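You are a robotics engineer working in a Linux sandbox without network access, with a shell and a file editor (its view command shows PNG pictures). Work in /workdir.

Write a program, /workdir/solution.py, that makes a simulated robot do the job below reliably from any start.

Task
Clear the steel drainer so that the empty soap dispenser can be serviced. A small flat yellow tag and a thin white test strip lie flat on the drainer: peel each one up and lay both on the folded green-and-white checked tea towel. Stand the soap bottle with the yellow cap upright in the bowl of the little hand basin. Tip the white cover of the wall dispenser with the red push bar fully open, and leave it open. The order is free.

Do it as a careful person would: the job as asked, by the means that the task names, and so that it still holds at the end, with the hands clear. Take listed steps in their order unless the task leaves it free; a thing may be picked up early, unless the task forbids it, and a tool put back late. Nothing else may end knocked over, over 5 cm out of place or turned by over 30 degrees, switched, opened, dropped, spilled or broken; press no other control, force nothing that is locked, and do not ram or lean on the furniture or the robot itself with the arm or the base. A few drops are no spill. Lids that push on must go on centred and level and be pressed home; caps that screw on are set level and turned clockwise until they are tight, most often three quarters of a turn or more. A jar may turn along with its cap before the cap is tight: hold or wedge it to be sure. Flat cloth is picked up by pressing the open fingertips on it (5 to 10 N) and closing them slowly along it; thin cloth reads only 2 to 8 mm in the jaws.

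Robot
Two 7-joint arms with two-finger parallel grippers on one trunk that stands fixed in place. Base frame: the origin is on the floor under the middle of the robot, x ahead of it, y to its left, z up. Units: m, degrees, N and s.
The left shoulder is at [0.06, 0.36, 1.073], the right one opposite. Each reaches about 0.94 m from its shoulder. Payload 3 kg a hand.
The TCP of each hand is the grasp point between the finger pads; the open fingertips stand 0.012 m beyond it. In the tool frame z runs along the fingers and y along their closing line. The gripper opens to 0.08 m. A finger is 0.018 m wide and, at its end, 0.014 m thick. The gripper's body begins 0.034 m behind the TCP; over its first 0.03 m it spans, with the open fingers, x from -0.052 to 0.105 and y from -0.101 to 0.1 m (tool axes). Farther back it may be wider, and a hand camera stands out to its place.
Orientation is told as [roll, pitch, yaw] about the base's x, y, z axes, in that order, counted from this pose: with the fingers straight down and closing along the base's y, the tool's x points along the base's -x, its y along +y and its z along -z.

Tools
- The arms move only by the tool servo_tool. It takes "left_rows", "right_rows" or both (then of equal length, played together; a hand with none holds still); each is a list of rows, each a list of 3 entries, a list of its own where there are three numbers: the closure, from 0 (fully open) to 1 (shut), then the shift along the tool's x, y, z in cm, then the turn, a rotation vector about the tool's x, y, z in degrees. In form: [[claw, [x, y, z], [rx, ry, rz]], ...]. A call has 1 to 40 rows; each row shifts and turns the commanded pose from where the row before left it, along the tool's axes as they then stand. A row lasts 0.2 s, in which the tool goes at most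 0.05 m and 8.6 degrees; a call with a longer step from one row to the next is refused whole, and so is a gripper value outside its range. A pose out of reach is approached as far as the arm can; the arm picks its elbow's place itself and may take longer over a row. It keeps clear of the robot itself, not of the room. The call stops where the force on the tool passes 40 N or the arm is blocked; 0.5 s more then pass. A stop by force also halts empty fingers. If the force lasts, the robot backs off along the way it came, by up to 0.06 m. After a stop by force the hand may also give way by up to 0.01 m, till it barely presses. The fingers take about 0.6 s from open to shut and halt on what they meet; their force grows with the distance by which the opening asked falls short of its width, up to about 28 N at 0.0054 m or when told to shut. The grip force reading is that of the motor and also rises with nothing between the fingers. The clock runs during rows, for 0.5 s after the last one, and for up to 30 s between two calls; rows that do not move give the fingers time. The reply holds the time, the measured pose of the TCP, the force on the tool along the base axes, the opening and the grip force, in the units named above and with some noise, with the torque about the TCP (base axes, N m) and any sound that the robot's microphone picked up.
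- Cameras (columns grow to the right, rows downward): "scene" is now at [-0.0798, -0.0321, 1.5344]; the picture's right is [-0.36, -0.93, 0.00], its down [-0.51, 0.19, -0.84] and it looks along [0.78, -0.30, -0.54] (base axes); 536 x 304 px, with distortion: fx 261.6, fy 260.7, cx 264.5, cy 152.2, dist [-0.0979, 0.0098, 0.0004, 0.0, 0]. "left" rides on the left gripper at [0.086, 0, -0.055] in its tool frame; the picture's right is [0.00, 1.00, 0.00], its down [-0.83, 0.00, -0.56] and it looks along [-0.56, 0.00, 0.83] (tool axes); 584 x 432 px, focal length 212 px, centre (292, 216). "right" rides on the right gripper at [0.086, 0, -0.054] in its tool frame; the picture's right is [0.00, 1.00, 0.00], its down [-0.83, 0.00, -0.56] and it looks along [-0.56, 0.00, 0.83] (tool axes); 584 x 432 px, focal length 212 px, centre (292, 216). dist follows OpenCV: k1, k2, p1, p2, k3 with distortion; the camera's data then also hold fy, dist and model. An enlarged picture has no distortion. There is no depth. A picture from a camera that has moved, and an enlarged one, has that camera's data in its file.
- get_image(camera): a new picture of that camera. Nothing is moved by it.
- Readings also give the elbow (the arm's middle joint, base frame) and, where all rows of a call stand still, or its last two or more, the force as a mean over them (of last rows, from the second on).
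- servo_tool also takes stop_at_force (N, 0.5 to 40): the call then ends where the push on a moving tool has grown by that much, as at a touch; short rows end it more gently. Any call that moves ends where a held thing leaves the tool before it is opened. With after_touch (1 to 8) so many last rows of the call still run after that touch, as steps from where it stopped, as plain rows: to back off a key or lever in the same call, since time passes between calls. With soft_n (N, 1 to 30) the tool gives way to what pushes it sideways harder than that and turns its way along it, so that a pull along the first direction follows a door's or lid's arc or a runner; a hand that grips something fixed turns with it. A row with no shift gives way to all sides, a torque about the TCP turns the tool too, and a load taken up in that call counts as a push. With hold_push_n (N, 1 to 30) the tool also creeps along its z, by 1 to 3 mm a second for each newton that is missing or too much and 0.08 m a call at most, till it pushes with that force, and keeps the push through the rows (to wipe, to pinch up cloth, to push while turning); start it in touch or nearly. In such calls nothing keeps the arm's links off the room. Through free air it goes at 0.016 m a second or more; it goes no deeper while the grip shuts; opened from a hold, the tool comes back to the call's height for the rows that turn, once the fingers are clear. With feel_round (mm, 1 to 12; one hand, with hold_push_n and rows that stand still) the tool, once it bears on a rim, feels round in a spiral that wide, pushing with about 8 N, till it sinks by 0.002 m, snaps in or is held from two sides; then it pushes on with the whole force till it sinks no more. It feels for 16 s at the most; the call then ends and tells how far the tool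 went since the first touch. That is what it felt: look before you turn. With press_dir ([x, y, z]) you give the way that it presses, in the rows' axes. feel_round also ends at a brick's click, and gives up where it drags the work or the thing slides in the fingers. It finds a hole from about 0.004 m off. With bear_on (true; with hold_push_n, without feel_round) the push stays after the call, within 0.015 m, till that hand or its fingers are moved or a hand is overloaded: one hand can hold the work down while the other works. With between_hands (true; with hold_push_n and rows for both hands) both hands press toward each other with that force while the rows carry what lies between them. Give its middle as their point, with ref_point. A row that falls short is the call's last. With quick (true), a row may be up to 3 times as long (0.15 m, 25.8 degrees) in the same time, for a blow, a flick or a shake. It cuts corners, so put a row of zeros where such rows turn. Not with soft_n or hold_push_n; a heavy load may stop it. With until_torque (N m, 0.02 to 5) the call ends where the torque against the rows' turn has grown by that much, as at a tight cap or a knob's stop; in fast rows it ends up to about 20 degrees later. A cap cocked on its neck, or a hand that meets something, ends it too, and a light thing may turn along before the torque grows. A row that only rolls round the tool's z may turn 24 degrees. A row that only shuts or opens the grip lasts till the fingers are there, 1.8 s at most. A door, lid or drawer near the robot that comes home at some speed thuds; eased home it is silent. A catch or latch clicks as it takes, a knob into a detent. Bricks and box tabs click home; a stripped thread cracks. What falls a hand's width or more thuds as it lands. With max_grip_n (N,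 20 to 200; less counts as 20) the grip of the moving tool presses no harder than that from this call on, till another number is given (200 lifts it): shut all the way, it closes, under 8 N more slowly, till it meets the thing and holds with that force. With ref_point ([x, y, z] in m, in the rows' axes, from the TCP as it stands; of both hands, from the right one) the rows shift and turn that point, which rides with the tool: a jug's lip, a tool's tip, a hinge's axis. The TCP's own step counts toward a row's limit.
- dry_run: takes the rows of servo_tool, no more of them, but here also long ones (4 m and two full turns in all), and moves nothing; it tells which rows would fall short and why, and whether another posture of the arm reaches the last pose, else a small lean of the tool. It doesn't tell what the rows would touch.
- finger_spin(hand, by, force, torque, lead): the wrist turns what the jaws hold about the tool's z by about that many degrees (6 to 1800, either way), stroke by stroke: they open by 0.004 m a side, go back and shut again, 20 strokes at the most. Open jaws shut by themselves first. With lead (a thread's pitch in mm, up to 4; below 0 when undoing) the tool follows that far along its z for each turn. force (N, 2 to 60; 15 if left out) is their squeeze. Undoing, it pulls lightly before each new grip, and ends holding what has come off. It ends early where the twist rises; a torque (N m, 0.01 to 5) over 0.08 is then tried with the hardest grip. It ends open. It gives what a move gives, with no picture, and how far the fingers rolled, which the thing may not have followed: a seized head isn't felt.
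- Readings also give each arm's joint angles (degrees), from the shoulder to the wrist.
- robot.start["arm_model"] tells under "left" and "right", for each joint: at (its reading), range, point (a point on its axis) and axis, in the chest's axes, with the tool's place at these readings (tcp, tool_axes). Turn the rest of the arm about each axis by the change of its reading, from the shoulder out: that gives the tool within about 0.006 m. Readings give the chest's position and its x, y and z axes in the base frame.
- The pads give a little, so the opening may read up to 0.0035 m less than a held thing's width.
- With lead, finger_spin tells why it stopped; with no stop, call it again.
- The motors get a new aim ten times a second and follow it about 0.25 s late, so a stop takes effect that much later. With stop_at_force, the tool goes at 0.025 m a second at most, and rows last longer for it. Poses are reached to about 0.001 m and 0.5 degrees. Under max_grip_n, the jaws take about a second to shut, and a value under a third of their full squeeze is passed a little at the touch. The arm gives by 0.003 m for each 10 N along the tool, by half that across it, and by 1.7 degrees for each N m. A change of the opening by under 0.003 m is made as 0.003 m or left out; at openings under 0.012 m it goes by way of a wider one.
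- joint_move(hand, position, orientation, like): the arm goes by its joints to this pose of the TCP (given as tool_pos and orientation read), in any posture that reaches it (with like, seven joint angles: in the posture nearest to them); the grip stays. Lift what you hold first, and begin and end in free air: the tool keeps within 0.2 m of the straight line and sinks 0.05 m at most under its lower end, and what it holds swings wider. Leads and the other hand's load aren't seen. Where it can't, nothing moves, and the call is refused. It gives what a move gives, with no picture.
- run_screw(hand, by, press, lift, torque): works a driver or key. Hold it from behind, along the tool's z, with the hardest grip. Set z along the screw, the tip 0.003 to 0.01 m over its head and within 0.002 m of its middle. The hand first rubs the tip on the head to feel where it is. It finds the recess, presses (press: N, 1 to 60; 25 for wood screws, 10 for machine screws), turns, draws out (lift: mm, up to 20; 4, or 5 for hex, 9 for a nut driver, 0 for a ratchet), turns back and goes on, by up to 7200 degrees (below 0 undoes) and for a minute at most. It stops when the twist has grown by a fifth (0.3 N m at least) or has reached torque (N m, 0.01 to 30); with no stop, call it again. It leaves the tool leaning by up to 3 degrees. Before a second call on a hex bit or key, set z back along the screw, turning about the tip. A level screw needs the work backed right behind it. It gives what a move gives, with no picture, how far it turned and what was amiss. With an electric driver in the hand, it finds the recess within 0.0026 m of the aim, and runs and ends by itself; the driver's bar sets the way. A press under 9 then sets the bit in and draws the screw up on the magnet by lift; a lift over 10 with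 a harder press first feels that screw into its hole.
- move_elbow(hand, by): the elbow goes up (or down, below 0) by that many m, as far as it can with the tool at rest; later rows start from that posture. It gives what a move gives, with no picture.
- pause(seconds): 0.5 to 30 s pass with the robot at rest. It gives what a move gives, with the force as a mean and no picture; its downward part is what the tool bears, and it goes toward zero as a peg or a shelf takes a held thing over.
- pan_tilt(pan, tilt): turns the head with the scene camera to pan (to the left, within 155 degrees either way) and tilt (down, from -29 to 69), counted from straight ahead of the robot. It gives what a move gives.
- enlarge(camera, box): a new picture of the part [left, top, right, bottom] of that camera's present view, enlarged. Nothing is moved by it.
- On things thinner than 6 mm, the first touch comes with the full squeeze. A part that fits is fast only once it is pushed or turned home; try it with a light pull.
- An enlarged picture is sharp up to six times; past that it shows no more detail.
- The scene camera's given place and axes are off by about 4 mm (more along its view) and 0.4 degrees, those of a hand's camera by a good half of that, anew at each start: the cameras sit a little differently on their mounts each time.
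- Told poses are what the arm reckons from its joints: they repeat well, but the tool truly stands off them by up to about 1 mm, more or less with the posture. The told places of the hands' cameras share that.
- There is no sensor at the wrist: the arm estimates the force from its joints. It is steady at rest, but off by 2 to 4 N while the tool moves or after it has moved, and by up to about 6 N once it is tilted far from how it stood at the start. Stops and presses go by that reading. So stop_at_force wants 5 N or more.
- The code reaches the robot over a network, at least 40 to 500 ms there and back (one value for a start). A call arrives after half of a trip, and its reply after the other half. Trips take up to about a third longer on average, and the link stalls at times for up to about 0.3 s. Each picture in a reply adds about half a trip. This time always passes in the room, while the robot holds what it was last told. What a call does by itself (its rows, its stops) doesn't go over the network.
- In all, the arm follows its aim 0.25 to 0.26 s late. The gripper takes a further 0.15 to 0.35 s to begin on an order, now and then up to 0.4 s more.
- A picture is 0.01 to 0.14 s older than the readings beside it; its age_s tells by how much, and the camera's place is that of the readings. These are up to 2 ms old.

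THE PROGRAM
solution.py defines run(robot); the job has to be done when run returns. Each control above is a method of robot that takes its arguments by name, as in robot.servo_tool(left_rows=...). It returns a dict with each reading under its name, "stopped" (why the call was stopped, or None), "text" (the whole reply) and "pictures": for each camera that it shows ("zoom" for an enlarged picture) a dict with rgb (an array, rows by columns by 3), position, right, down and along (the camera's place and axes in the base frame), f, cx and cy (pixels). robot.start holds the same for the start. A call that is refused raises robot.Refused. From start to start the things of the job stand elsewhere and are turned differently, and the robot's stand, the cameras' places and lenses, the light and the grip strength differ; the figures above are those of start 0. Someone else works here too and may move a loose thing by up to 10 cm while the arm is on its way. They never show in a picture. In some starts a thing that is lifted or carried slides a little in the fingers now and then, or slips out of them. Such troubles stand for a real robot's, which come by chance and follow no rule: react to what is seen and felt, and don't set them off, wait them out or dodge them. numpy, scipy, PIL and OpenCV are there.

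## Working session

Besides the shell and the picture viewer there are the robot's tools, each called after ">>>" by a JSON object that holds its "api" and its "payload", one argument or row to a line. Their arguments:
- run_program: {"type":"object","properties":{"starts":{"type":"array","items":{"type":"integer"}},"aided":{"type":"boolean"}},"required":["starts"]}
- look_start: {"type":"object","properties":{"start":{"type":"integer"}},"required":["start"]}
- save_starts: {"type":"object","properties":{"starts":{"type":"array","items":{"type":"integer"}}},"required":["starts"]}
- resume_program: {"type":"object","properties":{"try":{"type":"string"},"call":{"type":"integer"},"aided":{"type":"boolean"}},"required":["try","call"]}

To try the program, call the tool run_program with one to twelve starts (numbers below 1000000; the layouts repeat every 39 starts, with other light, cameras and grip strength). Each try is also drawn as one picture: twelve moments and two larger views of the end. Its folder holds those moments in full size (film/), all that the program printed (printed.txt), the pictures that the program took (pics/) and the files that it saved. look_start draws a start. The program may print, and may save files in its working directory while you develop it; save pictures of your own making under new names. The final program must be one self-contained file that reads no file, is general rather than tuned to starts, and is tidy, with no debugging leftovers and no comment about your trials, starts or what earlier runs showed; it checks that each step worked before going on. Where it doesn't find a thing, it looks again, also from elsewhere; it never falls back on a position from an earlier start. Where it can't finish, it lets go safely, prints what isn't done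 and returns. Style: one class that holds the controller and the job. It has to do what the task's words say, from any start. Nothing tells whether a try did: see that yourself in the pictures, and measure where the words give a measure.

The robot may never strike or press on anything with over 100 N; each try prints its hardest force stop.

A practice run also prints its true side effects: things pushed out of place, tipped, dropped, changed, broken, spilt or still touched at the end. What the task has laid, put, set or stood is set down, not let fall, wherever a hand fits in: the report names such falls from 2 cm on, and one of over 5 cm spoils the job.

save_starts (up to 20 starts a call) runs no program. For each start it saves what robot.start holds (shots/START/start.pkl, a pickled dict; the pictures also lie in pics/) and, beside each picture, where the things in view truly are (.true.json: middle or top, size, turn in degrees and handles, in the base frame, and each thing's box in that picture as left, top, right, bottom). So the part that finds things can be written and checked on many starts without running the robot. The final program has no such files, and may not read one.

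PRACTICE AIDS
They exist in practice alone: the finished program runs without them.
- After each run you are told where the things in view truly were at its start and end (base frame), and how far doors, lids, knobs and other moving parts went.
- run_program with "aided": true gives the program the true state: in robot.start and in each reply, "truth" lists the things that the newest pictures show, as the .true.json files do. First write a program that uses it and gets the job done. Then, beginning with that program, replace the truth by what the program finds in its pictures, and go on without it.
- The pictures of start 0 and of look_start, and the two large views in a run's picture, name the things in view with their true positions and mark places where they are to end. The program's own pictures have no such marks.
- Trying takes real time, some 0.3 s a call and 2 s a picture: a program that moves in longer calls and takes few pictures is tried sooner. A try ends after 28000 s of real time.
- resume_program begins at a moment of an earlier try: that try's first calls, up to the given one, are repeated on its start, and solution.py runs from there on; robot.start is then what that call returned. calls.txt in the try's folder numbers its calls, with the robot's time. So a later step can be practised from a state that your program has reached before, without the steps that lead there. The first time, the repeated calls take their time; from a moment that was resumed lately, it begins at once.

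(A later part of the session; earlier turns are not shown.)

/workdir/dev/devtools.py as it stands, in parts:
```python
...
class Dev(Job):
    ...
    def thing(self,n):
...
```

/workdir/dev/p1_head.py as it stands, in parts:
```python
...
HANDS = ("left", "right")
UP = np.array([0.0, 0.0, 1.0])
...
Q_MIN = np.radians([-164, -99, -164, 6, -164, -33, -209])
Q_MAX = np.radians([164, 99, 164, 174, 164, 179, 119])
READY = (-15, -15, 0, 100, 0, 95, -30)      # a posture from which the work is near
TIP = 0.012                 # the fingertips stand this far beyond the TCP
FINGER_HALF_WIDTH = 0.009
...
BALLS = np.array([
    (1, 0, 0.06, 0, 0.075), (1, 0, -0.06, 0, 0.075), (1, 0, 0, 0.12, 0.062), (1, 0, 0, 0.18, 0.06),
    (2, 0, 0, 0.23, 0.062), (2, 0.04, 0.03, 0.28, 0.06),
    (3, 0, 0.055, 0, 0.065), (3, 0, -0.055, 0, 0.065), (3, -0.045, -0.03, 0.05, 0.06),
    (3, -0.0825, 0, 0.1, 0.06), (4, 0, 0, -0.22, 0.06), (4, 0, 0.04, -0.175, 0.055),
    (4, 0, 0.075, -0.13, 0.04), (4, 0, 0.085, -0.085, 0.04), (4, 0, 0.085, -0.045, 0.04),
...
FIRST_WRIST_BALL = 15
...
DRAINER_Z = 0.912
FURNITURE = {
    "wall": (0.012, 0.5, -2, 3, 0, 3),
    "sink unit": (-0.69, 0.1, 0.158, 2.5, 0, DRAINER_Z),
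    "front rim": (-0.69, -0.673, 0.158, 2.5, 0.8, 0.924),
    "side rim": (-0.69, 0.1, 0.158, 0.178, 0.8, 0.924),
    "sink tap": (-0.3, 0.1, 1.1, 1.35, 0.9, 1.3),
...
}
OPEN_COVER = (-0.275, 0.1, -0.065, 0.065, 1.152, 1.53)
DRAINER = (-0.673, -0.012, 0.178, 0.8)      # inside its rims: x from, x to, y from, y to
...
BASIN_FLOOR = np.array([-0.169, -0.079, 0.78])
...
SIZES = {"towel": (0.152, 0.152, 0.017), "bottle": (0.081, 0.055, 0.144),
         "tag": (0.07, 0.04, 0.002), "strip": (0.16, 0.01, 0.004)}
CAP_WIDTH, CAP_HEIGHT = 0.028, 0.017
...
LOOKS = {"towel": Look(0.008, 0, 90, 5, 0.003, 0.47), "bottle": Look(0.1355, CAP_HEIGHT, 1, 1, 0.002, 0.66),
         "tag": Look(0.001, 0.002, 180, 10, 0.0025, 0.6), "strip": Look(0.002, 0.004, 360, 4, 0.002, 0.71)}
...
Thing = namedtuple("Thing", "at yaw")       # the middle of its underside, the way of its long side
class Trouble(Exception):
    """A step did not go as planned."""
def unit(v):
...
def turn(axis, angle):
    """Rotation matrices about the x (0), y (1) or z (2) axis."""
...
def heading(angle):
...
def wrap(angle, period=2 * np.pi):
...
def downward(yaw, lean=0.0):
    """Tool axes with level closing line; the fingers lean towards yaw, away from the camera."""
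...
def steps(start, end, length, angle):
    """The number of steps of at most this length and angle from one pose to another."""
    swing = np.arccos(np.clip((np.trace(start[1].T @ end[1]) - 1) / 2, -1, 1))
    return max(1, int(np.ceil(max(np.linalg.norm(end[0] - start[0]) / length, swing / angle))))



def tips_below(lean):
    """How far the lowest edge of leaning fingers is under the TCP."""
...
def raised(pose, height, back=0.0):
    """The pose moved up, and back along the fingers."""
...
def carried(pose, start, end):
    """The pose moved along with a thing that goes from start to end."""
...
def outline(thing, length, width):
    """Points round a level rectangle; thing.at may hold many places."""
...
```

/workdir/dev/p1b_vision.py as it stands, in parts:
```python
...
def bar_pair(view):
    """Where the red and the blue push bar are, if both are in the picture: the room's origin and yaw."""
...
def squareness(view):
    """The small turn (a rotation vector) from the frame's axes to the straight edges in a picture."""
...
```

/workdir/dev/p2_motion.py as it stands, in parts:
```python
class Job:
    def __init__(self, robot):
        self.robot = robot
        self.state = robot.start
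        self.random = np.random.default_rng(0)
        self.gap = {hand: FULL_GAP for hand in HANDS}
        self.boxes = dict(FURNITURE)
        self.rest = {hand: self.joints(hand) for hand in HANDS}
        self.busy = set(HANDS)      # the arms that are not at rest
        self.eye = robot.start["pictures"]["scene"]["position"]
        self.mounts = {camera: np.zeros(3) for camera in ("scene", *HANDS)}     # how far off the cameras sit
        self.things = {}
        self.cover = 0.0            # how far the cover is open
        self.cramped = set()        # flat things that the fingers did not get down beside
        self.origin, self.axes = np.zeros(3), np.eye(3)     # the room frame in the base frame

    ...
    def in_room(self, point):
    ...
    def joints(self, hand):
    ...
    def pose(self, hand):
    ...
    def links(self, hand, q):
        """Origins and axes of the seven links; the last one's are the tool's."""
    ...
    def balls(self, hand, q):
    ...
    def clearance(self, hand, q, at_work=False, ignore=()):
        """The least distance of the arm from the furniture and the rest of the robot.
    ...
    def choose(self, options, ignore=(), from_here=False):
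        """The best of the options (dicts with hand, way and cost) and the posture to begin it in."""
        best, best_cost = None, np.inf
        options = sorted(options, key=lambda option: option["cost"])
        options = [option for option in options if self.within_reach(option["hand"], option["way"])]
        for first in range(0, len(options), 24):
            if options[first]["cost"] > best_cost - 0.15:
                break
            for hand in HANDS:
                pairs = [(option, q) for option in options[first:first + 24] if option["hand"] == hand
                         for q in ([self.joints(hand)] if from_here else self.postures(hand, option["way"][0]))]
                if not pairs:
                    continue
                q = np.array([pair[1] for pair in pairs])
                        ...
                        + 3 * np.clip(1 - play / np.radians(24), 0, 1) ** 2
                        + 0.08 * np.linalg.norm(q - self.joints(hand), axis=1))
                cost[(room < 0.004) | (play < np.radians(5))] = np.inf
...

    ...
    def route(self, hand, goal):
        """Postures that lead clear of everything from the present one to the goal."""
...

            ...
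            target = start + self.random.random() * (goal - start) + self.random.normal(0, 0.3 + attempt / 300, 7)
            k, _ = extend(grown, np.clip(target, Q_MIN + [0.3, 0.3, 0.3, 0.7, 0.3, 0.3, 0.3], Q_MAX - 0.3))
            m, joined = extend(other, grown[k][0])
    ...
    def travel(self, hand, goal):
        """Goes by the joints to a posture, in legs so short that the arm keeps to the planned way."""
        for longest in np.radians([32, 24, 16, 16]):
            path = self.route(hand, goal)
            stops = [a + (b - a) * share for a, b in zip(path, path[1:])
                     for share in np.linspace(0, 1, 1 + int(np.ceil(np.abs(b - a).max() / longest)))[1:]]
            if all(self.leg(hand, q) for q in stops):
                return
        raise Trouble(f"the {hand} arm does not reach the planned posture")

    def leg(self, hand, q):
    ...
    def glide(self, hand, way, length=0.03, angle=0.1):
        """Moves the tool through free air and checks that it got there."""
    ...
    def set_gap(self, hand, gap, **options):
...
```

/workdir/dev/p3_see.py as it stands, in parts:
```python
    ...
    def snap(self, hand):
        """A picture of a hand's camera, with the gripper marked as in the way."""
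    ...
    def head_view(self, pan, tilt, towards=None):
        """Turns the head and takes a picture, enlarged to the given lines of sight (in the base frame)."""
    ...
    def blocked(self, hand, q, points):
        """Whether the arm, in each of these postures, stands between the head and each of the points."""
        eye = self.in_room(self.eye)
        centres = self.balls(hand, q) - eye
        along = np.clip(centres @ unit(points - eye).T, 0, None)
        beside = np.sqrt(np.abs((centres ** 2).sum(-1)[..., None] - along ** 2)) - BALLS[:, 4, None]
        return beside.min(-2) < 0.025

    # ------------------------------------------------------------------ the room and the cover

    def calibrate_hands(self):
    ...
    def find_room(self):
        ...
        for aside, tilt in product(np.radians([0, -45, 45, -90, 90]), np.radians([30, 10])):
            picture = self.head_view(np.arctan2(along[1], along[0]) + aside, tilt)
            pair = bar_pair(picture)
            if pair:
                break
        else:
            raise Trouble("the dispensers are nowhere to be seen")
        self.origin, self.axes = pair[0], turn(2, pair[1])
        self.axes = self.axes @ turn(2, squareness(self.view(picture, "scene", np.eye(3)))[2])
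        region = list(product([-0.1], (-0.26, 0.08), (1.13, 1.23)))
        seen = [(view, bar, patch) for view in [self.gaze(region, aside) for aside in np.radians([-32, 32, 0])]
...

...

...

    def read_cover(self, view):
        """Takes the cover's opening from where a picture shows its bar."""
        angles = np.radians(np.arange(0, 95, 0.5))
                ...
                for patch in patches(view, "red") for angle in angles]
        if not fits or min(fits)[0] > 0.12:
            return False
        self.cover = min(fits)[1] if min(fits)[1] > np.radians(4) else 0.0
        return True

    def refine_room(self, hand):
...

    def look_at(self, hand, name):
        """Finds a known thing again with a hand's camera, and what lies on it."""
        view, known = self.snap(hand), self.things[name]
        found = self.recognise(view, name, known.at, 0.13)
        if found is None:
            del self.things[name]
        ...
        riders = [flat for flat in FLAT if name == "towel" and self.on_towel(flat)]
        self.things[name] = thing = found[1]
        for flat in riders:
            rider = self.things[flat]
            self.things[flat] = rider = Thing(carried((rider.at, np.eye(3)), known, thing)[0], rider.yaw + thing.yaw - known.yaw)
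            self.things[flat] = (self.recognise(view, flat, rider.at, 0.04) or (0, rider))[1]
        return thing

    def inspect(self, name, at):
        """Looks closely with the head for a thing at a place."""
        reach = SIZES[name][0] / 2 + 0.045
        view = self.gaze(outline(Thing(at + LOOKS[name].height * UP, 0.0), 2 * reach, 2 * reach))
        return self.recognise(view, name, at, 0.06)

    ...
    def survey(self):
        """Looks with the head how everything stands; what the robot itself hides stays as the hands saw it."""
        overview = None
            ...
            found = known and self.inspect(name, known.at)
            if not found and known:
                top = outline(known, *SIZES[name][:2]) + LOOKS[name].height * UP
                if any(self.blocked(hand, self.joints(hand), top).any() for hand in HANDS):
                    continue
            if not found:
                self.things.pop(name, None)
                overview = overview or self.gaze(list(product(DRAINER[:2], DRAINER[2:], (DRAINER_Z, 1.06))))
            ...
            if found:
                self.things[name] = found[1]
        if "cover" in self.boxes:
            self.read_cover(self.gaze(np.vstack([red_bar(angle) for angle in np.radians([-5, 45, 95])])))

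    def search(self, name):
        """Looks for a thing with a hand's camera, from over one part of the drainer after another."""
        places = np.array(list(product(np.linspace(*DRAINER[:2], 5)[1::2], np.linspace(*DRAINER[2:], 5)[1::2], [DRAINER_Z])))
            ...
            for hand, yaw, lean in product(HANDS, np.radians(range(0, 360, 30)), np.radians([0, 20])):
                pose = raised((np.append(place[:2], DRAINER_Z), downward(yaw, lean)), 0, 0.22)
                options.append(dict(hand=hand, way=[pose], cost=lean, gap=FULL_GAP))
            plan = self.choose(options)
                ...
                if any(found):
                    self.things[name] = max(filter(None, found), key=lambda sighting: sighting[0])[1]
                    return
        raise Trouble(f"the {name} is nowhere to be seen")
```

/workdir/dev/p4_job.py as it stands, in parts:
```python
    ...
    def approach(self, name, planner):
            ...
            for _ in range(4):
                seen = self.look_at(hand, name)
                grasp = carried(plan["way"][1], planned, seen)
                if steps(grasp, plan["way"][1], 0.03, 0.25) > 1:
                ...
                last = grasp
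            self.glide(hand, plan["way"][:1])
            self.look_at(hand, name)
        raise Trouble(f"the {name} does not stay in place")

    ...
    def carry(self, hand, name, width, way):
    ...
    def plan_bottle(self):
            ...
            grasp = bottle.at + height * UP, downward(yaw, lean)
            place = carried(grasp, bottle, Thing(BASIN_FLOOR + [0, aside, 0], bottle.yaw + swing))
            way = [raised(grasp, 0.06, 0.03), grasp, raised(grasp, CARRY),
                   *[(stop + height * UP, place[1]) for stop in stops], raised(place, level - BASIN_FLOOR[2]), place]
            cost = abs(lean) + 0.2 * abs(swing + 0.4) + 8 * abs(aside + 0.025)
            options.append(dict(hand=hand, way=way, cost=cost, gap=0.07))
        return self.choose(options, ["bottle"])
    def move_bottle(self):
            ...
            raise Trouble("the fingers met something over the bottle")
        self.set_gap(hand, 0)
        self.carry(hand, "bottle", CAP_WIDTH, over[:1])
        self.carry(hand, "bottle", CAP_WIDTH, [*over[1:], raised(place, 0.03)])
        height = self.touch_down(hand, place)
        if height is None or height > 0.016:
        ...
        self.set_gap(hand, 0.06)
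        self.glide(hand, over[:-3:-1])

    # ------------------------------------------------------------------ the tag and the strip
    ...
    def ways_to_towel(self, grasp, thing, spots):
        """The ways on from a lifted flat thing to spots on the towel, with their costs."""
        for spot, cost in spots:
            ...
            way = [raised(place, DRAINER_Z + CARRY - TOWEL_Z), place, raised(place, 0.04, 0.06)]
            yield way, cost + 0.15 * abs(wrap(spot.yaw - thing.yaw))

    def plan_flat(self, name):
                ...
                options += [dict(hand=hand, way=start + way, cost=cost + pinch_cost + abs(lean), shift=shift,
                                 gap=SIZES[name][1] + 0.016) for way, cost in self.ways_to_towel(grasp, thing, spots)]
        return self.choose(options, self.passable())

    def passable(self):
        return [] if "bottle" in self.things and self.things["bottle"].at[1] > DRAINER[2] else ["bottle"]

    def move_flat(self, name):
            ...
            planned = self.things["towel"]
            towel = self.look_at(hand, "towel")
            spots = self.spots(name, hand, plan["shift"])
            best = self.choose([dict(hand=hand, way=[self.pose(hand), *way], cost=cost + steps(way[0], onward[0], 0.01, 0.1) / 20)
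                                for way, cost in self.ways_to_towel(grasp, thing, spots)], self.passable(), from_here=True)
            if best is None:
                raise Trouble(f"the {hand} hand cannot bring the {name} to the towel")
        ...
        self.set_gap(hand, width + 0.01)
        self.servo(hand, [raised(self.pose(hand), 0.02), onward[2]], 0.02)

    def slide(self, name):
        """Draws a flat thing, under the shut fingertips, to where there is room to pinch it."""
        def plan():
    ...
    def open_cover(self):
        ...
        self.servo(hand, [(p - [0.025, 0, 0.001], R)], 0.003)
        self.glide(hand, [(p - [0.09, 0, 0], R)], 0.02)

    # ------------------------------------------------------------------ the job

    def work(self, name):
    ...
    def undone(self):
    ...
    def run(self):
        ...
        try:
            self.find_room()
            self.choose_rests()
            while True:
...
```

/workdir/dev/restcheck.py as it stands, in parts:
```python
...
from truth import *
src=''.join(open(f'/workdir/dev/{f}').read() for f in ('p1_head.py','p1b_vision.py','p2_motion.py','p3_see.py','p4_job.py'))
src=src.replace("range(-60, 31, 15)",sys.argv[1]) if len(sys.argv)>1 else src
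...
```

```bash
cd /workdir/dev; python - <<'EOF'
def sub(path,pairs):
    s=open(path).read()
    for a,b in pairs:
        assert s.count(a)==1,(path,a,s.count(a))
        s=s.replace(a,b)
    open(path,'w').write(s)

sub('p1_head.py',[
('''OPEN_COVER = (-0.275''','''OVER_DRAINER = (-0.67, -0.02, 0.16, 0.8, 0.9, 1.06)     # where the bottle may stand
OPEN_COVER = (-0.275'''),
('''angle))))



def tips''','''angle))))


def tips'''),
])
sub('p2_motion.py',[
('self.boxes = dict(FURNITURE)','self.boxes = dict(FURNITURE, bottle=OVER_DRAINER)'),
('''        self.things = {}
''','''        self.things = {}
        self.vouched = set()        # the things whose places a hand's camera has seen
'''),
('''                        + 0.08 * np.linalg.norm''','''                        + 2 * np.clip(-np.radians(35) - q[:, 1], 0, None)
                        + 0.08 * np.linalg.norm'''),
('''        for longest in np.radians([32, 24, 16, 16]):
            path = self.route(hand, goal)
            stops = [a + (b - a) * share for a, b in zip(path, path[1:])
                     for share in np.linspace(0, 1, 1 + int(np.ceil(np.abs(b - a).max() / longest)))[1:]]
            if all(self.leg(hand, q) for q in stops):
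                return
        raise Trouble(f"the {hand} arm does not reach the planned posture")
''','''        for longest in np.radians([26, 18, 12, 12]):
            path, stops = self.route(hand, goal), []
            for a, b in zip(path, path[1:]):
                q = np.linspace(a, b, 200)
                sinking = -np.diff(self.links(hand, q)[0][:, 3, 2])
                legs = np.cumsum(np.maximum(np.abs(q[1] - q[0]).max(), sinking / ELBOW_SINK) / longest)
                stops += list(q[1:][np.searchsorted(legs, np.linspace(0, legs[-1], 2 + int(legs[-1]))[1:])])
            if all(self.leg(hand, q) for q in stops):
                return
        raise Trouble(f"the {hand} arm does not reach the planned posture")
'''),
('''np.clip(target, Q_MIN + [0.3, 0.3, 0.3, 0.7, 0.3, 0.3, 0.3], Q_MAX - 0.3)''','''np.clip(target, Q_MIN + [0.3, 1.0, 0.3, 0.7, 0.3, 0.3, 0.3], Q_MAX - 0.3)'''),
])
sub('p1_head.py',[('TIP = 0.012 ','ELBOW_SINK = 0.07           # the elbow sinks at most so far for each radian of a joint move\nTIP = 0.012 ')])
sub('p3_see.py',[
('''            picture = self.head_view(np.arctan2(along[1], along[0]) + aside, tilt)
            pair = bar_pair(picture)
''','''            view = self.head_view(np.arctan2(along[1], along[0]) + aside, tilt)
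            pair = bar_pair(view)
'''),
('''        self.origin, self.axes = pair[0], turn(2, pair[1])
        self.axes = self.axes @ turn(2, squareness(self.view(picture, "scene", np.eye(3)))[2])
''','''        self.origin, yaw = pair
        self.axes = turn(2, yaw + squareness(dict(view, axes=turn(2, -yaw) @ view["axes"]))[2])
'''),
('''        """Takes the cover's opening from where a picture shows its bar."""''','''        """Takes the cover's opening from where a picture shows its bar, if it does."""'''),
('''        if not fits or min(fits)[0] > 0.12:
            return False
        self.cover = min(fits)[1] if min(fits)[1] > np.radians(4) else 0.0
        return True
''','''        miss, angle = min(fits, default=(1, 0))
        if miss < 0.12:
            self.cover = angle if angle > np.radians(4) else 0.0
'''),
('''    def look_at(self, hand, name):
        """Finds a known thing again with a hand's camera, and what lies on it."""
        view, known = self.snap(hand), self.things[name]
        found = self.recognise(view, name, known.at, 0.13)
''','''    def refind(self, view, name):
        """Finds a known thing again in a picture of a hand's camera, and what lies on it."""
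        known = self.things[name]
        found = self.recognise(view, name, known.at, 0.13)
        self.vouched.discard(name)
'''),
('''        self.things[name] = thing = found[1]
        for flat in riders:
            rider = self.things[flat]
            self.things[flat] = rider = Thing(carried((rider.at, np.eye(3)), known, thing)[0], rider.yaw + thing.yaw - known.yaw)
            self.things[flat] = (self.recognise(view, flat, rider.at, 0.04) or (0, rider))[1]
        return thing
''','''        self.things[name] = thing = found[1]
        self.vouched.add(name)
        for flat in riders:
            at, yaw = self.things[flat]
            self.things[flat] = Thing(carried((at, np.eye(3)), known, thing)[0], yaw + thing.yaw - known.yaw)
            found = self.recognise(view, flat, self.things[flat].at, 0.04)
            self.vouched.discard(flat)
            if found:
                self.things[flat] = found[1]
                self.vouched.add(flat)
        return thing
'''),
('''how everything stands; what the robot itself hides stays as the hands saw it."""''','''how everything stands; what it does not make out stays as a hand saw it."""'''),
('''            if not found and known:
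                top = outline(known, *SIZES[name][:2]) + LOOKS[name].height * UP
                if any(self.blocked(hand, self.joints(hand), top).any() for hand in HANDS):
                    continue
            if not found:
''','''            if not found and not (known and name in self.vouched):
'''),
('''                self.things[name] = found[1]
        if "cover" in self.boxes:
''','''                self.things[name] = found[1]
        self.boxes.pop("bottle", None)
        if "bottle" in self.undone():
            self.boxes["bottle"] = OVER_DRAINER
        if "cover" in self.boxes:
'''),
('''                pose = raised((np.append(place[:2], DRAINER_Z), downward(yaw, lean)), 0, 0.22)
''','''                pose = raised((np.append(place[:2], DRAINER_Z) - 0.05 * heading(yaw), downward(yaw, lean)), 0, 0.24)
'''),
('''key=lambda sighting: sighting[0])[1]
                    return
''','''key=lambda sighting: sighting[0])[1]
                    self.vouched.add(name)
                    return
'''),
])
sub('p4_job.py',[
('''        eye = self.in_room(self.eye)
        work =''','''        work ='''),
('''            centres = self.balls(hand, q) - eye
            along = np.clip(centres @ unit(work - eye).T, 0, None)
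            beside = np.sqrt(np.abs((centres ** 2).sum(-1)[..., None] - along ** 2)) - BALLS[:, 4, None]
            apart = np.linalg.norm(centres[:, FIRST_WRIST_BALL:, None, :2] - (work - eye)[:, :2], axis=-1).min((1, 2))
            cost = ((beside.min(1) < 0.025).sum(-1) + 100 * np.clip(0.08 - self.clearance(hand, q), 0, None)
                    + 10 * np.clip(0.2 - apart, 0, None) + 0.6 * np.linalg.norm(q - np.radians(READY), axis=1))
''','''            apart = np.linalg.norm(self.balls(hand, q)[:, FIRST_WRIST_BALL:, None, :2] - work[:, :2], axis=-1).min((1, 2))
            cost = (self.blocked(hand, q, work).sum(-1) + 100 * np.clip(0.08 - self.clearance(hand, q), 0, None)
                    + 10 * np.clip(0.2 - apart, 0, None) + 0.6 * np.linalg.norm(q - np.radians(READY), axis=1)
                    + 2 * np.clip(-np.radians(35) - q[:, 1], 0, None))
'''),
('''                seen = self.look_at(hand, name)
''','''                seen = self.refind(self.snap(hand), name)
'''),
('''            self.glide(hand, plan["way"][:1])
            self.look_at(hand, name)
''','''            self.glide(hand, plan["way"][:1])
            self.refind(self.snap(hand), name)
'''),
('''            place = carried(grasp, bottle, Thing(BASIN_FLOOR + [0, aside, 0], bottle.yaw + swing))
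''','''            spot = Thing(BASIN_FLOOR + [0, aside, 0], bottle.yaw + swing)
            place = carried(grasp, bottle, spot)
'''),
('''way=way, cost=cost, gap=0.07))''','''way=way, cost=cost, gap=0.07, spot=spot))'''),
('''        self.set_gap(hand, 0)
        self.carry(hand, "bottle", CAP_WIDTH, over[:1])
''','''        self.set_gap(hand, 0)
        del self.things["bottle"]
        self.carry(hand, "bottle", CAP_WIDTH, over[:1])
'''),
('''        self.glide(hand, over[:-3:-1])
''','''        self.glide(hand, [over[-1]])
        view, self.things["bottle"] = self.snap(hand), plan["spot"]
        self.glide(hand, [over[-2]])
        self.refind(view, "bottle")
'''),
('''        """The ways on from a lifted flat thing to spots on the towel, with their costs."""''','''        """The ways on from a lifted flat thing to spots on the towel, each with its spot and cost."""'''),
('''            yield way, cost + 0.15''','''            yield way, spot, cost + 0.15'''),
('''for way, cost in self.ways_to_towel(grasp, thing, spots)]
        return self.choose(options, self.passable())

    def passable(self):
        return [] if "bottle" in self.things and self.things["bottle"].at[1] > DRAINER[2] else ["bottle"]
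''','''for way, _, cost in self.ways_to_towel(grasp, thing, spots)]
        return self.choose(options)
'''),
('''            towel = self.look_at(hand, "towel")
''','''            towel = self.refind(self.snap(hand), "towel")
'''),
('''            best = self.choose([dict(hand=hand, way=[self.pose(hand), *way], cost=cost + steps(way[0], onward[0], 0.01, 0.1) / 20)
                                for way, cost in self.ways_to_towel(grasp, thing, spots)], self.passable(), from_here=True)
''','''            best = self.choose([dict(hand=hand, way=[self.pose(hand), *way], spot=spot,
                                     cost=cost + steps(way[0], onward[0], 0.01, 0.1) / 20)
                                for way, spot, cost in self.ways_to_towel(grasp, thing, spots)], from_here=True)
'''),
('''onward[2]], 0.02)
''','''onward[2]], 0.02)
        self.things[name] = best["spot"]
        self.refind(self.snap(hand), "towel")
'''),
('''            return self.choose(options, self.passable())''','''            return self.choose(options)'''),
('''clear])
        self.look_at(hand, name)''','''clear])
        self.refind(self.snap(hand), name)'''),
('''R)], 0.02)

    # ------------------------------------------------------------------ the job''','''R)], 0.02)
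        self.read_cover(self.snap(hand))

    # ------------------------------------------------------------------ the job'''),
('''            self.find_room()
''','''            self.calibrate_hands()
            self.find_room()
'''),
])
EOF
cat > p5_run.py <<'EOF'


def run(robot):
    Job(robot).run()
EOF
cat > logged.py <<'EOF'


import time, pickle, traceback
np.set_printoptions(precision=4, suppress=True, linewidth=200)
NAMES=dict(tag='plastic code tag',strip='sanitiser test stick',towel='folded tea towel',bottle='hand soap refill')
LOG=open('log.txt','w')
def log(*a): print(*a,file=LOG,flush=True)
_print=print
class Dev(Job):
    def __init__(self, robot):
        super().__init__(robot); self.th={}; self.note(robot.start); self.data=[]; self.kind='start'; self.flags=[]
    def note(self,d):
        for t in d.get('truth') or []: self.th[t['name']]=t
    def flag(self,s): self.flags.append(s); log('FLAG',s)
    def call(self,control,**a):
        try: d=super().call(control,**a)
        except self.robot.Refused as e:
            self.flag('refused %s %s'%(control,str(e)[:80])); raise
        self.note(d)
        h=a.get('hand') or ('left' if 'left_rows' in a else 'right' if 'right_rows' in a else None)
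        if h and control!='dry_run':
            ex=[l for l in d['text'].split('\n') if not l.startswith(('left_','right_','t:','chest','head','right joints allow','left joints allow'))]
            ex=[e[:60]+'..' if 'changed by as much' in e else e for e in ex]
            dq=''; clr=self.clearance(h,self.joints(h)[None],True)[0]
            if 'like' in a:
                de=np.linalg.norm(self.links(h,self.joints(h))[0]-self.links(h,np.radians(a['like']))[0],axis=1).max()
                dq=' dq %.0f de %.3f'%(np.abs(np.array(a['like'])-d[h+'_joint angles']).max(),de)
                if de>0.035: dq+=' like %s'%np.round(a['like']).astype(int).tolist(); self.flag('leg off %.0f cm clr %.3f'%(100*de,clr))
            log('  t%.1f'%d['t'],control[:5],h[0],self.pose(h)[0],'q',np.round(d[h+'_joint angles']).astype(int).tolist(),'F',np.round(np.array(d[h+'_force'])@self.axes,1),'g',d[h+'_finger_gap'],d[h+'_finger_force'],'clr %.3f'%clr+dq,*ex)
        if control in('get_image','enlarge'):
            for cam,pic in (d.get('pictures') or {}).items():
                p=dict(pic); p['rgb']=cv2.imencode('.png',np.ascontiguousarray(pic['rgb']))[1]
                self.data.append(dict(kind=self.kind,cam=cam,pic=p,truth=dict(self.th),seen=[t['name'] for t in d.get('truth') or []],state={k:v for k,v in self.state.items() if k not in('pictures','truth')},gap=dict(self.gap),
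                    origin=self.origin,axes=self.axes,mounts=dict(self.mounts),things=dict(self.things)))
        return d
    def view(self,picture,camera,carrier):
        if self.data: self.data[-1]['carrier']=carrier
        return super().view(picture,camera,carrier)
    def true(self,name):
        t=self.th.get(NAMES[name])
        if t is None: return None
        p=self.in_room(t['centre']); p[2]=t['foot_top_z'][0]; yaw=np.radians(t['yaw'])-np.arctan2(self.axes[1,0],self.axes[0,0])
        if name=='towel': p=p-0.008*heading(yaw+np.pi/2)
        return Thing(p,yaw)
    def err(self,name,thing):
        t=self.true(name)
        if t is None: return ''
        return 'err %s %.0f'%(np.round(1000*(thing.at-t.at)).astype(int),0 if name=='bottle' else np.degrees(wrap(thing.yaw-t.yaw,np.radians(min(180,LOOKS[name].period)))))
    def room_err(self):
        c=self.th.get('hand soap dispenser cover')
        if not c: return ''
        a=unit(c['axis'])@self.axes
        return 'room err %s yaw %.2f'%(np.round(-1000*self.in_room(c['pivot'])[:2],1),np.degrees(np.arctan2(a[0],a[1])))
    def find_room(self):
        self.kind='room'; super().find_room(); log('ROOM',self.room_err(),{k:np.round(1000*v,1) for k,v in self.mounts.items()}); self.room=self.room_err()
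    def refine_room(self,hand):
        self.kind='refine'; super().refine_room(hand); log('REFINED',self.room_err()); self.room+=' -> '+self.room_err()[9:]
    def read_cover(self,view):
        super().read_cover(view); log('COVER #%d %.1f true'%(len(self.data)-1,np.degrees(self.cover)),self.th.get('hand soap dispenser cover',{}).get('now'))
    def recognise(self,view,name,around,radius):
        self.data[-1].setdefault('asked',[]).append((name,around,radius))
        r=super().recognise(view,name,around,radius)
        log('    see #%d'%(len(self.data)-1),self.data[-1]['cam'],name,'NONE' if r is None else '%.2f %s %.0f %s'%(r[0],r[1].at.round(3),np.degrees(r[1].yaw),self.err(name,r[1])),'all',self.last)
        t=self.true(name)
        if r is not None and t is not None and np.linalg.norm(r[1].at-t.at)>0.02: self.flag('false %s %.2f #%d'%(name,r[0],len(self.data)-1))
        return r
    def sightings(self,view,name,around,radius):
        r=super().sightings(view,name,around,radius); self.last=[round(float(s),2) for s,_ in r[:3]]; return r
    def survey(self):
        self.kind='survey'; t0=time.time(); super().survey()
        log('SURVEY',{n:(t.at.round(3).tolist(),round(np.degrees(t.yaw)),self.err(n,t)) for n,t in self.things.items()},np.degrees(self.cover),self.vouched,'real %.0f'%(time.time()-t0))
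    def search(self,name):
        self.flag('search '+name); self.kind='search'; super().search(name)
    def slide(self,name):
        self.flag('slide '+name); super().slide(name)
    def work(self,name):
        t0=time.time(); log('=== WORK',name); self.kind=name
        try: super().work(name)
        except Trouble as e: log('TROUBLE',e); raise
        finally: log('=== END',name,'real %.0f'%(time.time()-t0),{n:self.th.get(NAMES[n],{}).get('tilt') for n in NAMES})
def run(robot):
    j=Dev(robot); j.room=''
    try: j.run()
    finally:
        pickle.dump(j.data,open('data.pkl','wb')); print(j.room,'|',j.flags)
EOF
cat > build.sh <<'EOF'
#!/bin/bash
cd /workdir/dev
if [ "$1" = final ]; then cat p1_head.py p1b_vision.py p2_motion.py p3_see.py p4_job.py p5_run.py > ../solution.py
else cat p1_head.py p1b_vision.py p2_motion.py p3_see.py p4_job.py logged.py $1 > ../solution.py; fi
python -m py_compile ../solution.py && wc -l ../solution.py
EOF
chmod +x build.sh; ./build.sh; grep -n "look_at\|passable" p*.py; python -m pyflakes ../solution.py 2>&1 | head
```

```text
1328 ../solution.py
python3.13: No module named pyflakes
```

>>> {"api": "run_program", "payload": {
  "starts": [0,7],
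  "aided": true
}}

```text
start 0: the program crashed; ended at 387 s after 294 calls; force stops 0; side effects: none; picture: runs/025_start0/film.png
truly, at the start (base frame, m): plastic code tag middle [0.655, 0.122, 0.913], turned -78.0 degrees; folded tea towel middle [0.759, -0.03, 0.92], turned -62.0 degrees; sanitiser test stick middle [0.767, 0.256, 0.914], turned 136.0 degrees; hand soap refill middle [0.849, -0.209, 0.984], turned -58.0 degrees; hand basin top [0.552, -0.534, 0.78], turned -135.0 degrees; hand soap dispenser cover middle [0.686, -0.556, 1.306], turned to 0.0 degrees (shut 0.0, open 85.0)
truly, at the end (base frame, m): plastic code tag middle [0.713, -0.028, 0.93], turned -77.0 degrees; folded tea towel middle [0.759, -0.03, 0.92], turned -62.0 degrees; sanitiser test stick middle [0.767, 0.256, 0.914], turned 136.0 degrees; hand soap refill middle [0.531, -0.557, 0.852], turned -93.0 degrees; hand soap dispenser cover middle [0.659, -0.529, 1.448], turned to 85.0 degrees (shut 0.0, open 85.0); hand soap push bar middle [0.568, -0.438, 1.474], slid to -0.0 (shut 0.0, open 0.012)
truly, parts that move: hand soap dispenser cover turns from 0 (shut) to 85 (open) degrees: 0 at the start, 0 to 85 on the way, 85 at the end; hand soap push bar slides from 0 (shut) to 12 (open) mm: -0 at the start, -0 to -0 on the way, -0 at the end; hand sanitiser push bar slides from 0 (shut) to 12 (open) mm: -0 at the start, -0 to -0 on the way, -0 at the end; hand sanitiser dispenser cover turns from 0 (shut) to 85 (open) degrees: 0 at the start, 0 to 0 on the way, 0 at the end
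Trouble: the hand does not see the strip where it was.
Trouble: the hand does not see the strip where it was.
Trouble: the hand does not see the strip where it was.
Trouble: the hand does not see the strip where it was.
Trouble: the hand does not see the strip where it was.
Trouble: the hand does not see the strip where it was.
Not done: lay the test strip on the towel.
Traceback (most recent call last):
  File "solution.py", line 1328, in run
    pickle.dump(j.data,open('data.pkl','wb')); print(j.room,'|',j.flags)
    ~~~~~~~~~~~^^^^^^^^^^^^^^^^^^^^^^^^^^^^^^
_pickle.PicklingError: Can't pickle <class '<run_path>.Thing'>: import of module '<run_path>' failed

start 7: the program crashed; ended at 525 s after 318 calls; force stops 0; side effects: none; picture: runs/025_start7/film.png
truly, at the start (base frame, m): plastic code tag middle [0.604, 0.078, 0.913], turned 51.0 degrees; folded tea towel middle [0.748, 0.235, 0.92], turned -62.0 degrees; sanitiser test stick middle [0.366, 0.135, 0.914], turned 179.0 degrees; hand soap refill middle [0.516, 0.27, 0.984], turned 149.0 degrees; hand basin top [0.768, -0.287, 0.78], turned -90.0 degrees; hand soap dispenser cover middle [0.879, -0.208, 1.306], turned to 0.0 degrees (shut 0.0, open 85.0)
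truly, at the end (base frame, m): plastic code tag middle [0.71, 0.252, 0.93], turned 42.0 degrees; folded tea towel middle [0.748, 0.235, 0.92], turned -62.0 degrees; sanitiser test stick middle [0.366, 0.135, 0.914], turned 179.0 degrees; hand soap refill middle [0.765, -0.318, 0.852], turned 109.0 degrees; hand soap dispenser cover middle [0.84, -0.208, 1.448], turned to 85.0 degrees (shut 0.0, open 85.0); hand soap push bar middle [0.712, -0.208, 1.475], slid to -0.0 (shut 0.0, open 0.012)
truly, parts that move: hand soap dispenser cover turns from 0 (shut) to 85 (open) degrees: 0 at the start, 0 to 85 on the way, 85 at the end; right door of the right wall cupboard slides from 0 (shut) to 380 (open) mm: 0 at the start, 0 to 0 on the way, 0 at the end; hand sanitiser dispenser cover turns from 0 (shut) to 85 (open) degrees: 0 at the start, 0 to 0 on the way, 0 at the end; hand sanitiser push bar slides from 0 (shut) to 12 (open) mm: -0 at the start, -0 to -0 on the way, -0 at the end; hand soap push bar slides from 0 (shut) to 12 (open) mm: -0 at the start, -0 to -0 on the way, -0 at the end; sink tap lever turns from 0 (shut) to 30 (open) degrees: -0 at the start, -0 to -0 on the way, -0 at the end
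Trouble: the hand does not see the strip where it was.
Trouble: the hand does not see the strip where it was.
Trouble: the hand does not see the strip where it was.
Trouble: the hand does not see the strip where it was.
Trouble: the hand does not see the strip where it was.
Trouble: the hand does not see the strip where it was.
Not done: lay the test strip on the towel.
Traceback (most recent call last):
  File "solution.py", line 1328, in run
    pickle.dump(j.data,open('data.pkl','wb')); print(j.room,'|',j.flags)
    ~~~~~~~~~~~^^^^^^^^^^^^^^^^^^^^^^^^^^^^^^
_pickle.PicklingError: Can't pickle <class '<run_path>.Thing'>: import of module '<run_path>' failed
```

```bash
cd /workdir/runs; grep -v "^  t" 025_start0/log.txt | cut -c1-260 | head -70; ls 025_start0/pics | head -50
```

```text
ROOM room err [ 3.2 -7.2] yaw -0.03 {'scene': array([ 2.4, -7.2,  7.5]), 'left': array([ 0.2, -0.3,  0. ]), 'right': array([-2.7, -1.8,  0.6])}
    see #5 zoom towel 0.94 [-0.38   0.421  0.912] 72 err [ 6 -2  1] -1 all [0.94, 0.76, 0.75]
    see #6 zoom bottle 0.97 [-0.188  0.362  0.912] -1 err [ 5 -5  0] 0 all [0.97, 0.27, 0.24]
    see #7 zoom tag 0.99 [-0.559  0.459  0.912] 148 err [ 6 -5  0] 1 all [0.99, 0.19, 0.05]
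    see #8 zoom strip 0.94 [-0.573  0.632  0.912] 180 err [ 7 -7  0] -1 all [0.94, 0.39, 0.29]
SURVEY {'towel': ([-0.38, 0.421, 0.912], 72, 'err [ 6 -2  1] -1'), 'bottle': ([-0.188, 0.362, 0.912], -1, 'err [ 5 -5  0] 0'), 'tag': ([-0.559, 0.459, 0.912], 148, 'err [ 6 -5  0] 1'), 'strip': ([-0.573, 0.632, 0.912], 180, 'err [ 7 -7  0] -1')} 0.0 set() real
=== WORK bottle
    see #9 right bottle 0.99 [-0.192  0.37   0.912] -1 err [1 3 0] 0 all [0.99]
    see #10 right bottle 0.97 [-0.192  0.371  0.912] -1 err [1 3 0] 0 all [0.97]
    see #11 right bottle 1.00 [-0.172 -0.103  0.78 ] -36 err [0 0 0] 0 all [1.0, 0.44]
=== END bottle real 69 {'tag': 0, 'strip': 0, 'towel': 0, 'bottle': 0}
    see #12 zoom towel 0.94 [-0.38   0.42   0.912] 73 err [ 6 -3  1] -0 all [0.94, 0.76, 0.75]
    see #13 zoom bottle 0.97 [-0.169 -0.111  0.78 ] -36 err [ 2 -8  0] 0 all [0.97, 0.32, 0.32]
    see #14 zoom tag 0.99 [-0.559  0.459  0.912] 148 err [ 6 -5  0] 1 all [0.99, 0.25, 0.19]
    see #15 zoom strip 0.93 [-0.573  0.632  0.912] 180 err [ 7 -7  0] -1 all [0.93, 0.39, 0.32]
SURVEY {'towel': ([-0.38, 0.42, 0.912], 73, 'err [ 6 -3  1] -0'), 'tag': ([-0.559, 0.459, 0.912], 148, 'err [ 6 -5  0] 1'), 'strip': ([-0.573, 0.632, 0.912], 180, 'err [ 7 -7  0] -1'), 'bottle': ([-0.169, -0.111, 0.78], -36, 'err [ 2 -8  0] 0')} 0.0 {'bottle'}
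=== WORK tag
    see #16 right tag 0.88 [-0.564  0.465  0.912] 146 err [1 0 0] -1 all [0.88]
    see #17 right tag 0.87 [-0.565  0.466  0.912] 146 err [0 1 0] -1 all [0.87]
    see #18 right towel 0.68 [-0.39   0.425  0.912] 73 err [-4  2  1] -0 all [0.7, 0.68, 0.67]
    see #19 right towel 0.82 [-0.386  0.426  0.912] 74 err [0 3 1] 1 all [0.82, 0.68, 0.66]
    see #19 right tag 0.97 [-0.416  0.4    0.929] 146 err [1 1 0] -2 all [0.97]
=== END tag real 54 {'tag': 0, 'strip': 0, 'towel': 0, 'bottle': 0}
    see #20 zoom towel 0.78 [-0.38   0.42   0.912] 73 err [ 6 -3  1] -0 all [0.78, 0.64, 0.63]
    see #21 zoom bottle 0.97 [-0.169 -0.111  0.78 ] -36 err [ 2 -8  0] 0 all [0.97, 0.32, 0.3]
    see #22 zoom tag 0.99 [-0.413  0.393  0.929] 148 err [ 4 -7  0] -0 all [0.99, 0.25, 0.2]
    see #23 zoom strip 0.93 [-0.572  0.636  0.912] 180 err [ 8 -3  0] -1 all [0.93, 0.39, 0.31]
SURVEY {'towel': ([-0.38, 0.42, 0.912], 73, 'err [ 6 -3  1] -0'), 'strip': ([-0.572, 0.636, 0.912], 180, 'err [ 8 -3  0] -1'), 'bottle': ([-0.169, -0.111, 0.78], -36, 'err [ 2 -8  0] 0'), 'tag': ([-0.413, 0.393, 0.929], 148, 'err [ 4 -7  0] -0')} 0.0 {'bottle'
=== WORK strip
    see #24 left strip NONE all [0.7, 0.53, 0.53]
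TROUBLE the hand does not see the strip where it was
=== END strip real 24 {'tag': 0, 'strip': 0, 'towel': 0, 'bottle': 0}
    see #25 zoom towel 0.79 [-0.38   0.42   0.912] 73 err [ 6 -3  1] -0 all [0.79, 0.64, 0.63]
    see #26 zoom bottle 0.97 [-0.169 -0.111  0.78 ] -36 err [ 2 -8  0] 0 all [0.97, 0.33, 0.32]
    see #27 zoom tag 0.99 [-0.413  0.393  0.929] 148 err [ 4 -7  0] -0 all [0.99, 0.25, 0.2]
    see #29 zoom strip 0.94 [-0.573  0.632  0.912] 180 err [ 7 -7  0] -1 all [0.94, 0.39, 0.3]
SURVEY {'towel': ([-0.38, 0.42, 0.912], 73, 'err [ 6 -3  1] -0'), 'bottle': ([-0.169, -0.111, 0.78], -36, 'err [ 2 -8  0] 0'), 'tag': ([-0.413, 0.393, 0.929], 148, 'err [ 4 -7  0] -0'), 'strip': ([-0.573, 0.632, 0.912], 180, 'err [ 7 -7  0] -1')} 0.0 {'bottle'
=== WORK strip
    see #30 left strip NONE all [0.67, 0.54, 0.53]
TROUBLE the hand does not see the strip where it was
=== END strip real 24 {'tag': 0, 'strip': 0, 'towel': 0, 'bottle': 0}
    see #31 zoom towel 0.78 [-0.381  0.42   0.912] 73 err [ 5 -3  1] -0 all [0.78, 0.64, 0.62]
    see #32 zoom bottle 0.97 [-0.169 -0.111  0.78 ] -36 err [ 2 -8  0] 0 all [0.97, 0.32, 0.32]
    see #33 zoom tag 0.99 [-0.413  0.393  0.929] 148 err [ 4 -7  0] -0 all [0.99, 0.23, 0.2]
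    see #35 zoom strip 0.93 [-0.573  0.632  0.912] 180 err [ 7 -7  0] -1 all [0.93, 0.41, 0.32]
SURVEY {'towel': ([-0.381, 0.42, 0.912], 73, 'err [ 5 -3  1] -0'), 'bottle': ([-0.169, -0.111, 0.78], -36, 'err [ 2 -8  0] 0'), 'tag': ([-0.413, 0.393, 0.929], 148, 'err [ 4 -7  0] -0'), 'strip': ([-0.573, 0.632, 0.912], 180, 'err [ 7 -7  0] -1')} 0.0 {'bottle
=== WORK strip
    see #36 left strip NONE all [0.68, 0.54, 0.53]
TROUBLE the hand does not see the strip where it was
=== END strip real 27 {'tag': 0, 'strip': 0, 'towel': 0, 'bottle': 0}
    see #37 zoom towel 0.79 [-0.38   0.42   0.912] 72 err [ 6 -3  1] -1 all [0.79, 0.64, 0.63]
    see #38 zoom bottle 0.97 [-0.169 -0.111  0.78 ] -36 err [ 2 -8  0] 0 all [0.97, 0.32, 0.31]
    see #39 zoom tag 0.99 [-0.413  0.393  0.929] 148 err [ 4 -7  0] -0 all [0.99, 0.25, 0.25]
    see #41 zoom strip 0.94 [-0.573  0.632  0.912] 180 err [ 7 -7  0] -1 all [0.94, 0.4, 0.31]
SURVEY {'towel': ([-0.38, 0.42, 0.912], 72, 'err [ 6 -3  1] -1'), 'bottle': ([-0.169, -0.111, 0.78], -36, 'err [ 2 -8  0] 0'), 'tag': ([-0.413, 0.393, 0.929], 148, 'err [ 4 -7  0] -0'), 'strip': ([-0.573, 0.632, 0.912], 180, 'err [ 7 -7  0] -1')} 0.0 {'bottle'
=== WORK strip
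    see #42 left strip NONE all [0.64, 0.54, 0.54]
TROUBLE the hand does not see the strip where it was
=== END strip real 25 {'tag': 0, 'strip': 0, 'towel': 0, 'bottle': 0}
    see #43 zoom towel 0.78 [-0.38   0.42   0.912] 73 err [ 6 -3  1] -0 all [0.78, 0.63, 0.63]
    see #44 zoom bottle 0.97 [-0.169 -0.111  0.78 ] -36 err [ 2 -8  0] 0 all [0.97, 0.33, 0.33]
    see #45 zoom tag 0.99 [-0.413  0.393  0.929] 148 err [ 4 -7  0] -0 all [0.99, 0.2, 0.11]
    see #47 zoom strip 0.94 [-0.573  0.632  0.912] 180 err [ 7 -7  0] -1 all [0.94, 0.4, 0.29]
SURVEY {'towel': ([-0.38, 0.42, 0.912], 73, 'err [ 6 -3  1] -0'), 'bottle': ([-0.169, -0.111, 0.78], -36, 'err [ 2 -8  0] 0'), 'tag': ([-0.413, 0.393, 0.929], 148, 'err [ 4 -7  0] -0'), 'strip': ([-0.573, 0.632, 0.912], 180, 'err [ 7 -7  0] -1')} 0.0 {'bottle'
=== WORK strip
    see #48 left strip NONE all [0.68, 0.53, 0.53]
TROUBLE the hand does not see the strip where it was
=== END strip real 26 {'tag': 0, 'strip': 0, 'towel': 0, 'bottle': 0}
    see #49 zoom towel 0.79 [-0.38   0.42   0.912] 73 err [ 6 -3  1] -0 all [0.79, 0.65, 0.62]
    see #50 zoom bottle 0.97 [-0.169 -0.111  0.78 ] -36 err [ 2 -8  0] 0 all [0.97, 0.32, 0.32]
000_left.json
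000_left.png
000_right.json
000_right.png
000_scene.json
000_scene.png
002_zoom.json
002_zoom.png
004_zoom.json
004_zoom.png
006_zoom.json
006_zoom.png
009_zoom.json
009_zoom.png
016_zoom.json
016_zoom.png
018_zoom.json
018_zoom.png
021_zoom.json
021_zoom.png
023_zoom.json
023_zoom.png
026_zoom.json
026_zoom.png
037_right.json
037_right.png
040_right.json
040_right.png
052_right.json
052_right.png
061_zoom.json
061_zoom.png
064_zoom.json
064_zoom.png
066_zoom.json
066_zoom.png
068_zoom.json
068_zoom.png
079_right.json
079_right.png
081_right.json
081_right.png
089_right.json
089_right.png
095_right.json
095_right.png
104_zoom.json
104_zoom.png
106_zoom.json
106_zoom.png
```

```bash
cd /workdir/runs; grep -v "^  t" 025_start7/log.txt | cut -c1-200 | grep -v "^SURVEY" | head -34; grep -h "FLAG\|COVER\|REFINED" 025_start*/log.txt; python - <<'EOF'
import cv2,glob,numpy as np
a=sorted(glob.glob('025_start0/pics/*_left.png'))[1]; 
b=[f for f in sorted(glob.glob('025_start7/pics/*.png')) if 'zoom' not in f][-4]
print(a,b)
cv2.imwrite('/workdir/view/a.png',np.hstack([cv2.imread(a),cv2.imread(b)]))
EOF
```

```text
ROOM room err [ 1.3 -4.3] yaw -0.17 {'scene': array([ 4.4, -0.8, -0.2]), 'left': array([-1.6,  0.2,  1.4]), 'right': array([-2.1, -0.3,  3.6])}
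    see #5 zoom towel 0.90 [-0.193  0.441  0.912] 28 err [ 5 -2  1] -0 all [0.9, 0.73, 0.73]
    see #6 zoom bottle 0.98 [-0.419  0.478  0.912] 0 err [ 4 -3  0] 0 all [0.98, 0.29, 0.28]
    see #7 zoom tag 0.98 [-0.333  0.285  0.912] 52 err [ 2 -4  0] 1 all [0.98, 0.17, 0.07]
    see #8 zoom strip 0.98 [-0.568  0.341  0.912] 180 err [ 5 -5  0] 1 all [0.98, 0.42, 0.38]
=== WORK bottle
    see #9 right bottle 1.00 [-0.423  0.484  0.912] 1 err [1 3 0] 0 all [1.0, 0.51]
    see #10 right bottle 0.98 [-0.422  0.485  0.912] 1 err [2 4 0] 0 all [0.98]
    see #11 right bottle 1.00 [-0.171 -0.105  0.78 ] -35 err [2 1 0] 0 all [1.0, 0.63, 0.41]
=== END bottle real 78 {'tag': 0, 'strip': 0, 'towel': 0, 'bottle': 0}
    see #12 zoom towel 0.90 [-0.193  0.441  0.912] 28 err [ 5 -2  1] -0 all [0.9, 0.74, 0.73]
    see #13 zoom bottle 0.98 [-0.171 -0.111  0.78 ] -35 err [ 2 -4  0] 0 all [0.98, 0.31, 0.23]
    see #14 zoom tag 0.98 [-0.333  0.285  0.912] 52 err [ 2 -4  0] 1 all [0.98, 0.18, 0.16]
    see #15 zoom strip 0.99 [-0.568  0.341  0.912] 180 err [ 5 -5  0] 1 all [0.99, 0.37, 0.35]
=== WORK tag
    see #16 left tag 0.99 [-0.335  0.289  0.912] 52 err [0 0 0] 1 all [0.99]
    see #17 left tag 0.98 [-0.335  0.289  0.912] 52 err [0 0 0] 1 all [0.98, 0.41, 0.41]
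    see #18 left towel 0.73 [-0.198  0.443  0.912] 27 err [0 0 1] -1 all [0.75, 0.73, 0.72]
    see #19 left towel 0.81 [-0.198  0.444  0.912] 27 err [0 1 1] -1 all [0.81, 0.69, 0.62]
    see #19 left tag 0.98 [-0.228  0.463  0.929] 42 err [2 0 0] -0 all [0.98, 0.38, 0.21]
=== END tag real 66 {'tag': 0, 'strip': 0, 'towel': 0, 'bottle': 0}
    see #20 zoom towel 0.76 [-0.194  0.441  0.912] 29 err [ 4 -2  1] 1 all [0.76, 0.63, 0.59]
    see #21 zoom bottle 0.98 [-0.171 -0.111  0.78 ] -35 err [ 2 -4  0] 0 all [0.98, 0.31, 0.24]
    see #22 zoom tag 0.97 [-0.227  0.459  0.929] 42 err [ 2 -5  0] -0 all [0.97, 0.22, 0.2]
    see #23 zoom strip 0.99 [-0.569  0.34   0.912] 179 err [ 4 -5  0] 0 all [0.99, 0.38, 0.38]
=== WORK strip
    see #24 left strip 0.75 [-0.574  0.346  0.912] 179 err [0 0 0] 0 all [0.75, 0.65, 0.65]
    see #25 left strip NONE all [0.57, 0.57, 0.57]
TROUBLE the hand does not see the strip where it was
=== END strip real 36 {'tag': 0, 'strip': 0, 'towel': 0, 'bottle': 0}
    see #26 zoom towel 0.75 [-0.194  0.441  0.912] 29 err [ 4 -2  1] 1 all [0.75, 0.62, 0.6]
    see #27 zoom bottle 0.98 [-0.171 -0.111  0.78 ] -35 err [ 2 -4  0] 0 all [0.98, 0.31, 0.23]
    see #28 zoom tag 0.97 [-0.227  0.459  0.929] 42 err [ 2 -5  0] -0 all [0.97, 0.32, 0.16]
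    see #30 zoom strip 0.98 [-0.569  0.34   0.912] 179 err [ 4 -5  0] 0 all [0.98, 0.38, 0.35]
REFINED room err [-1.   0.9] yaw -0.03
COVER #61 85.0 true 85.0
COVER #66 85.5 true 85.0
REFINED room err [-0.  -0.1] yaw -0.17
COVER #67 85.0 true 85.0
COVER #72 85.0 true 85.0
025_start0/pics/124_left.png 025_start7/pics/307_left.png
```

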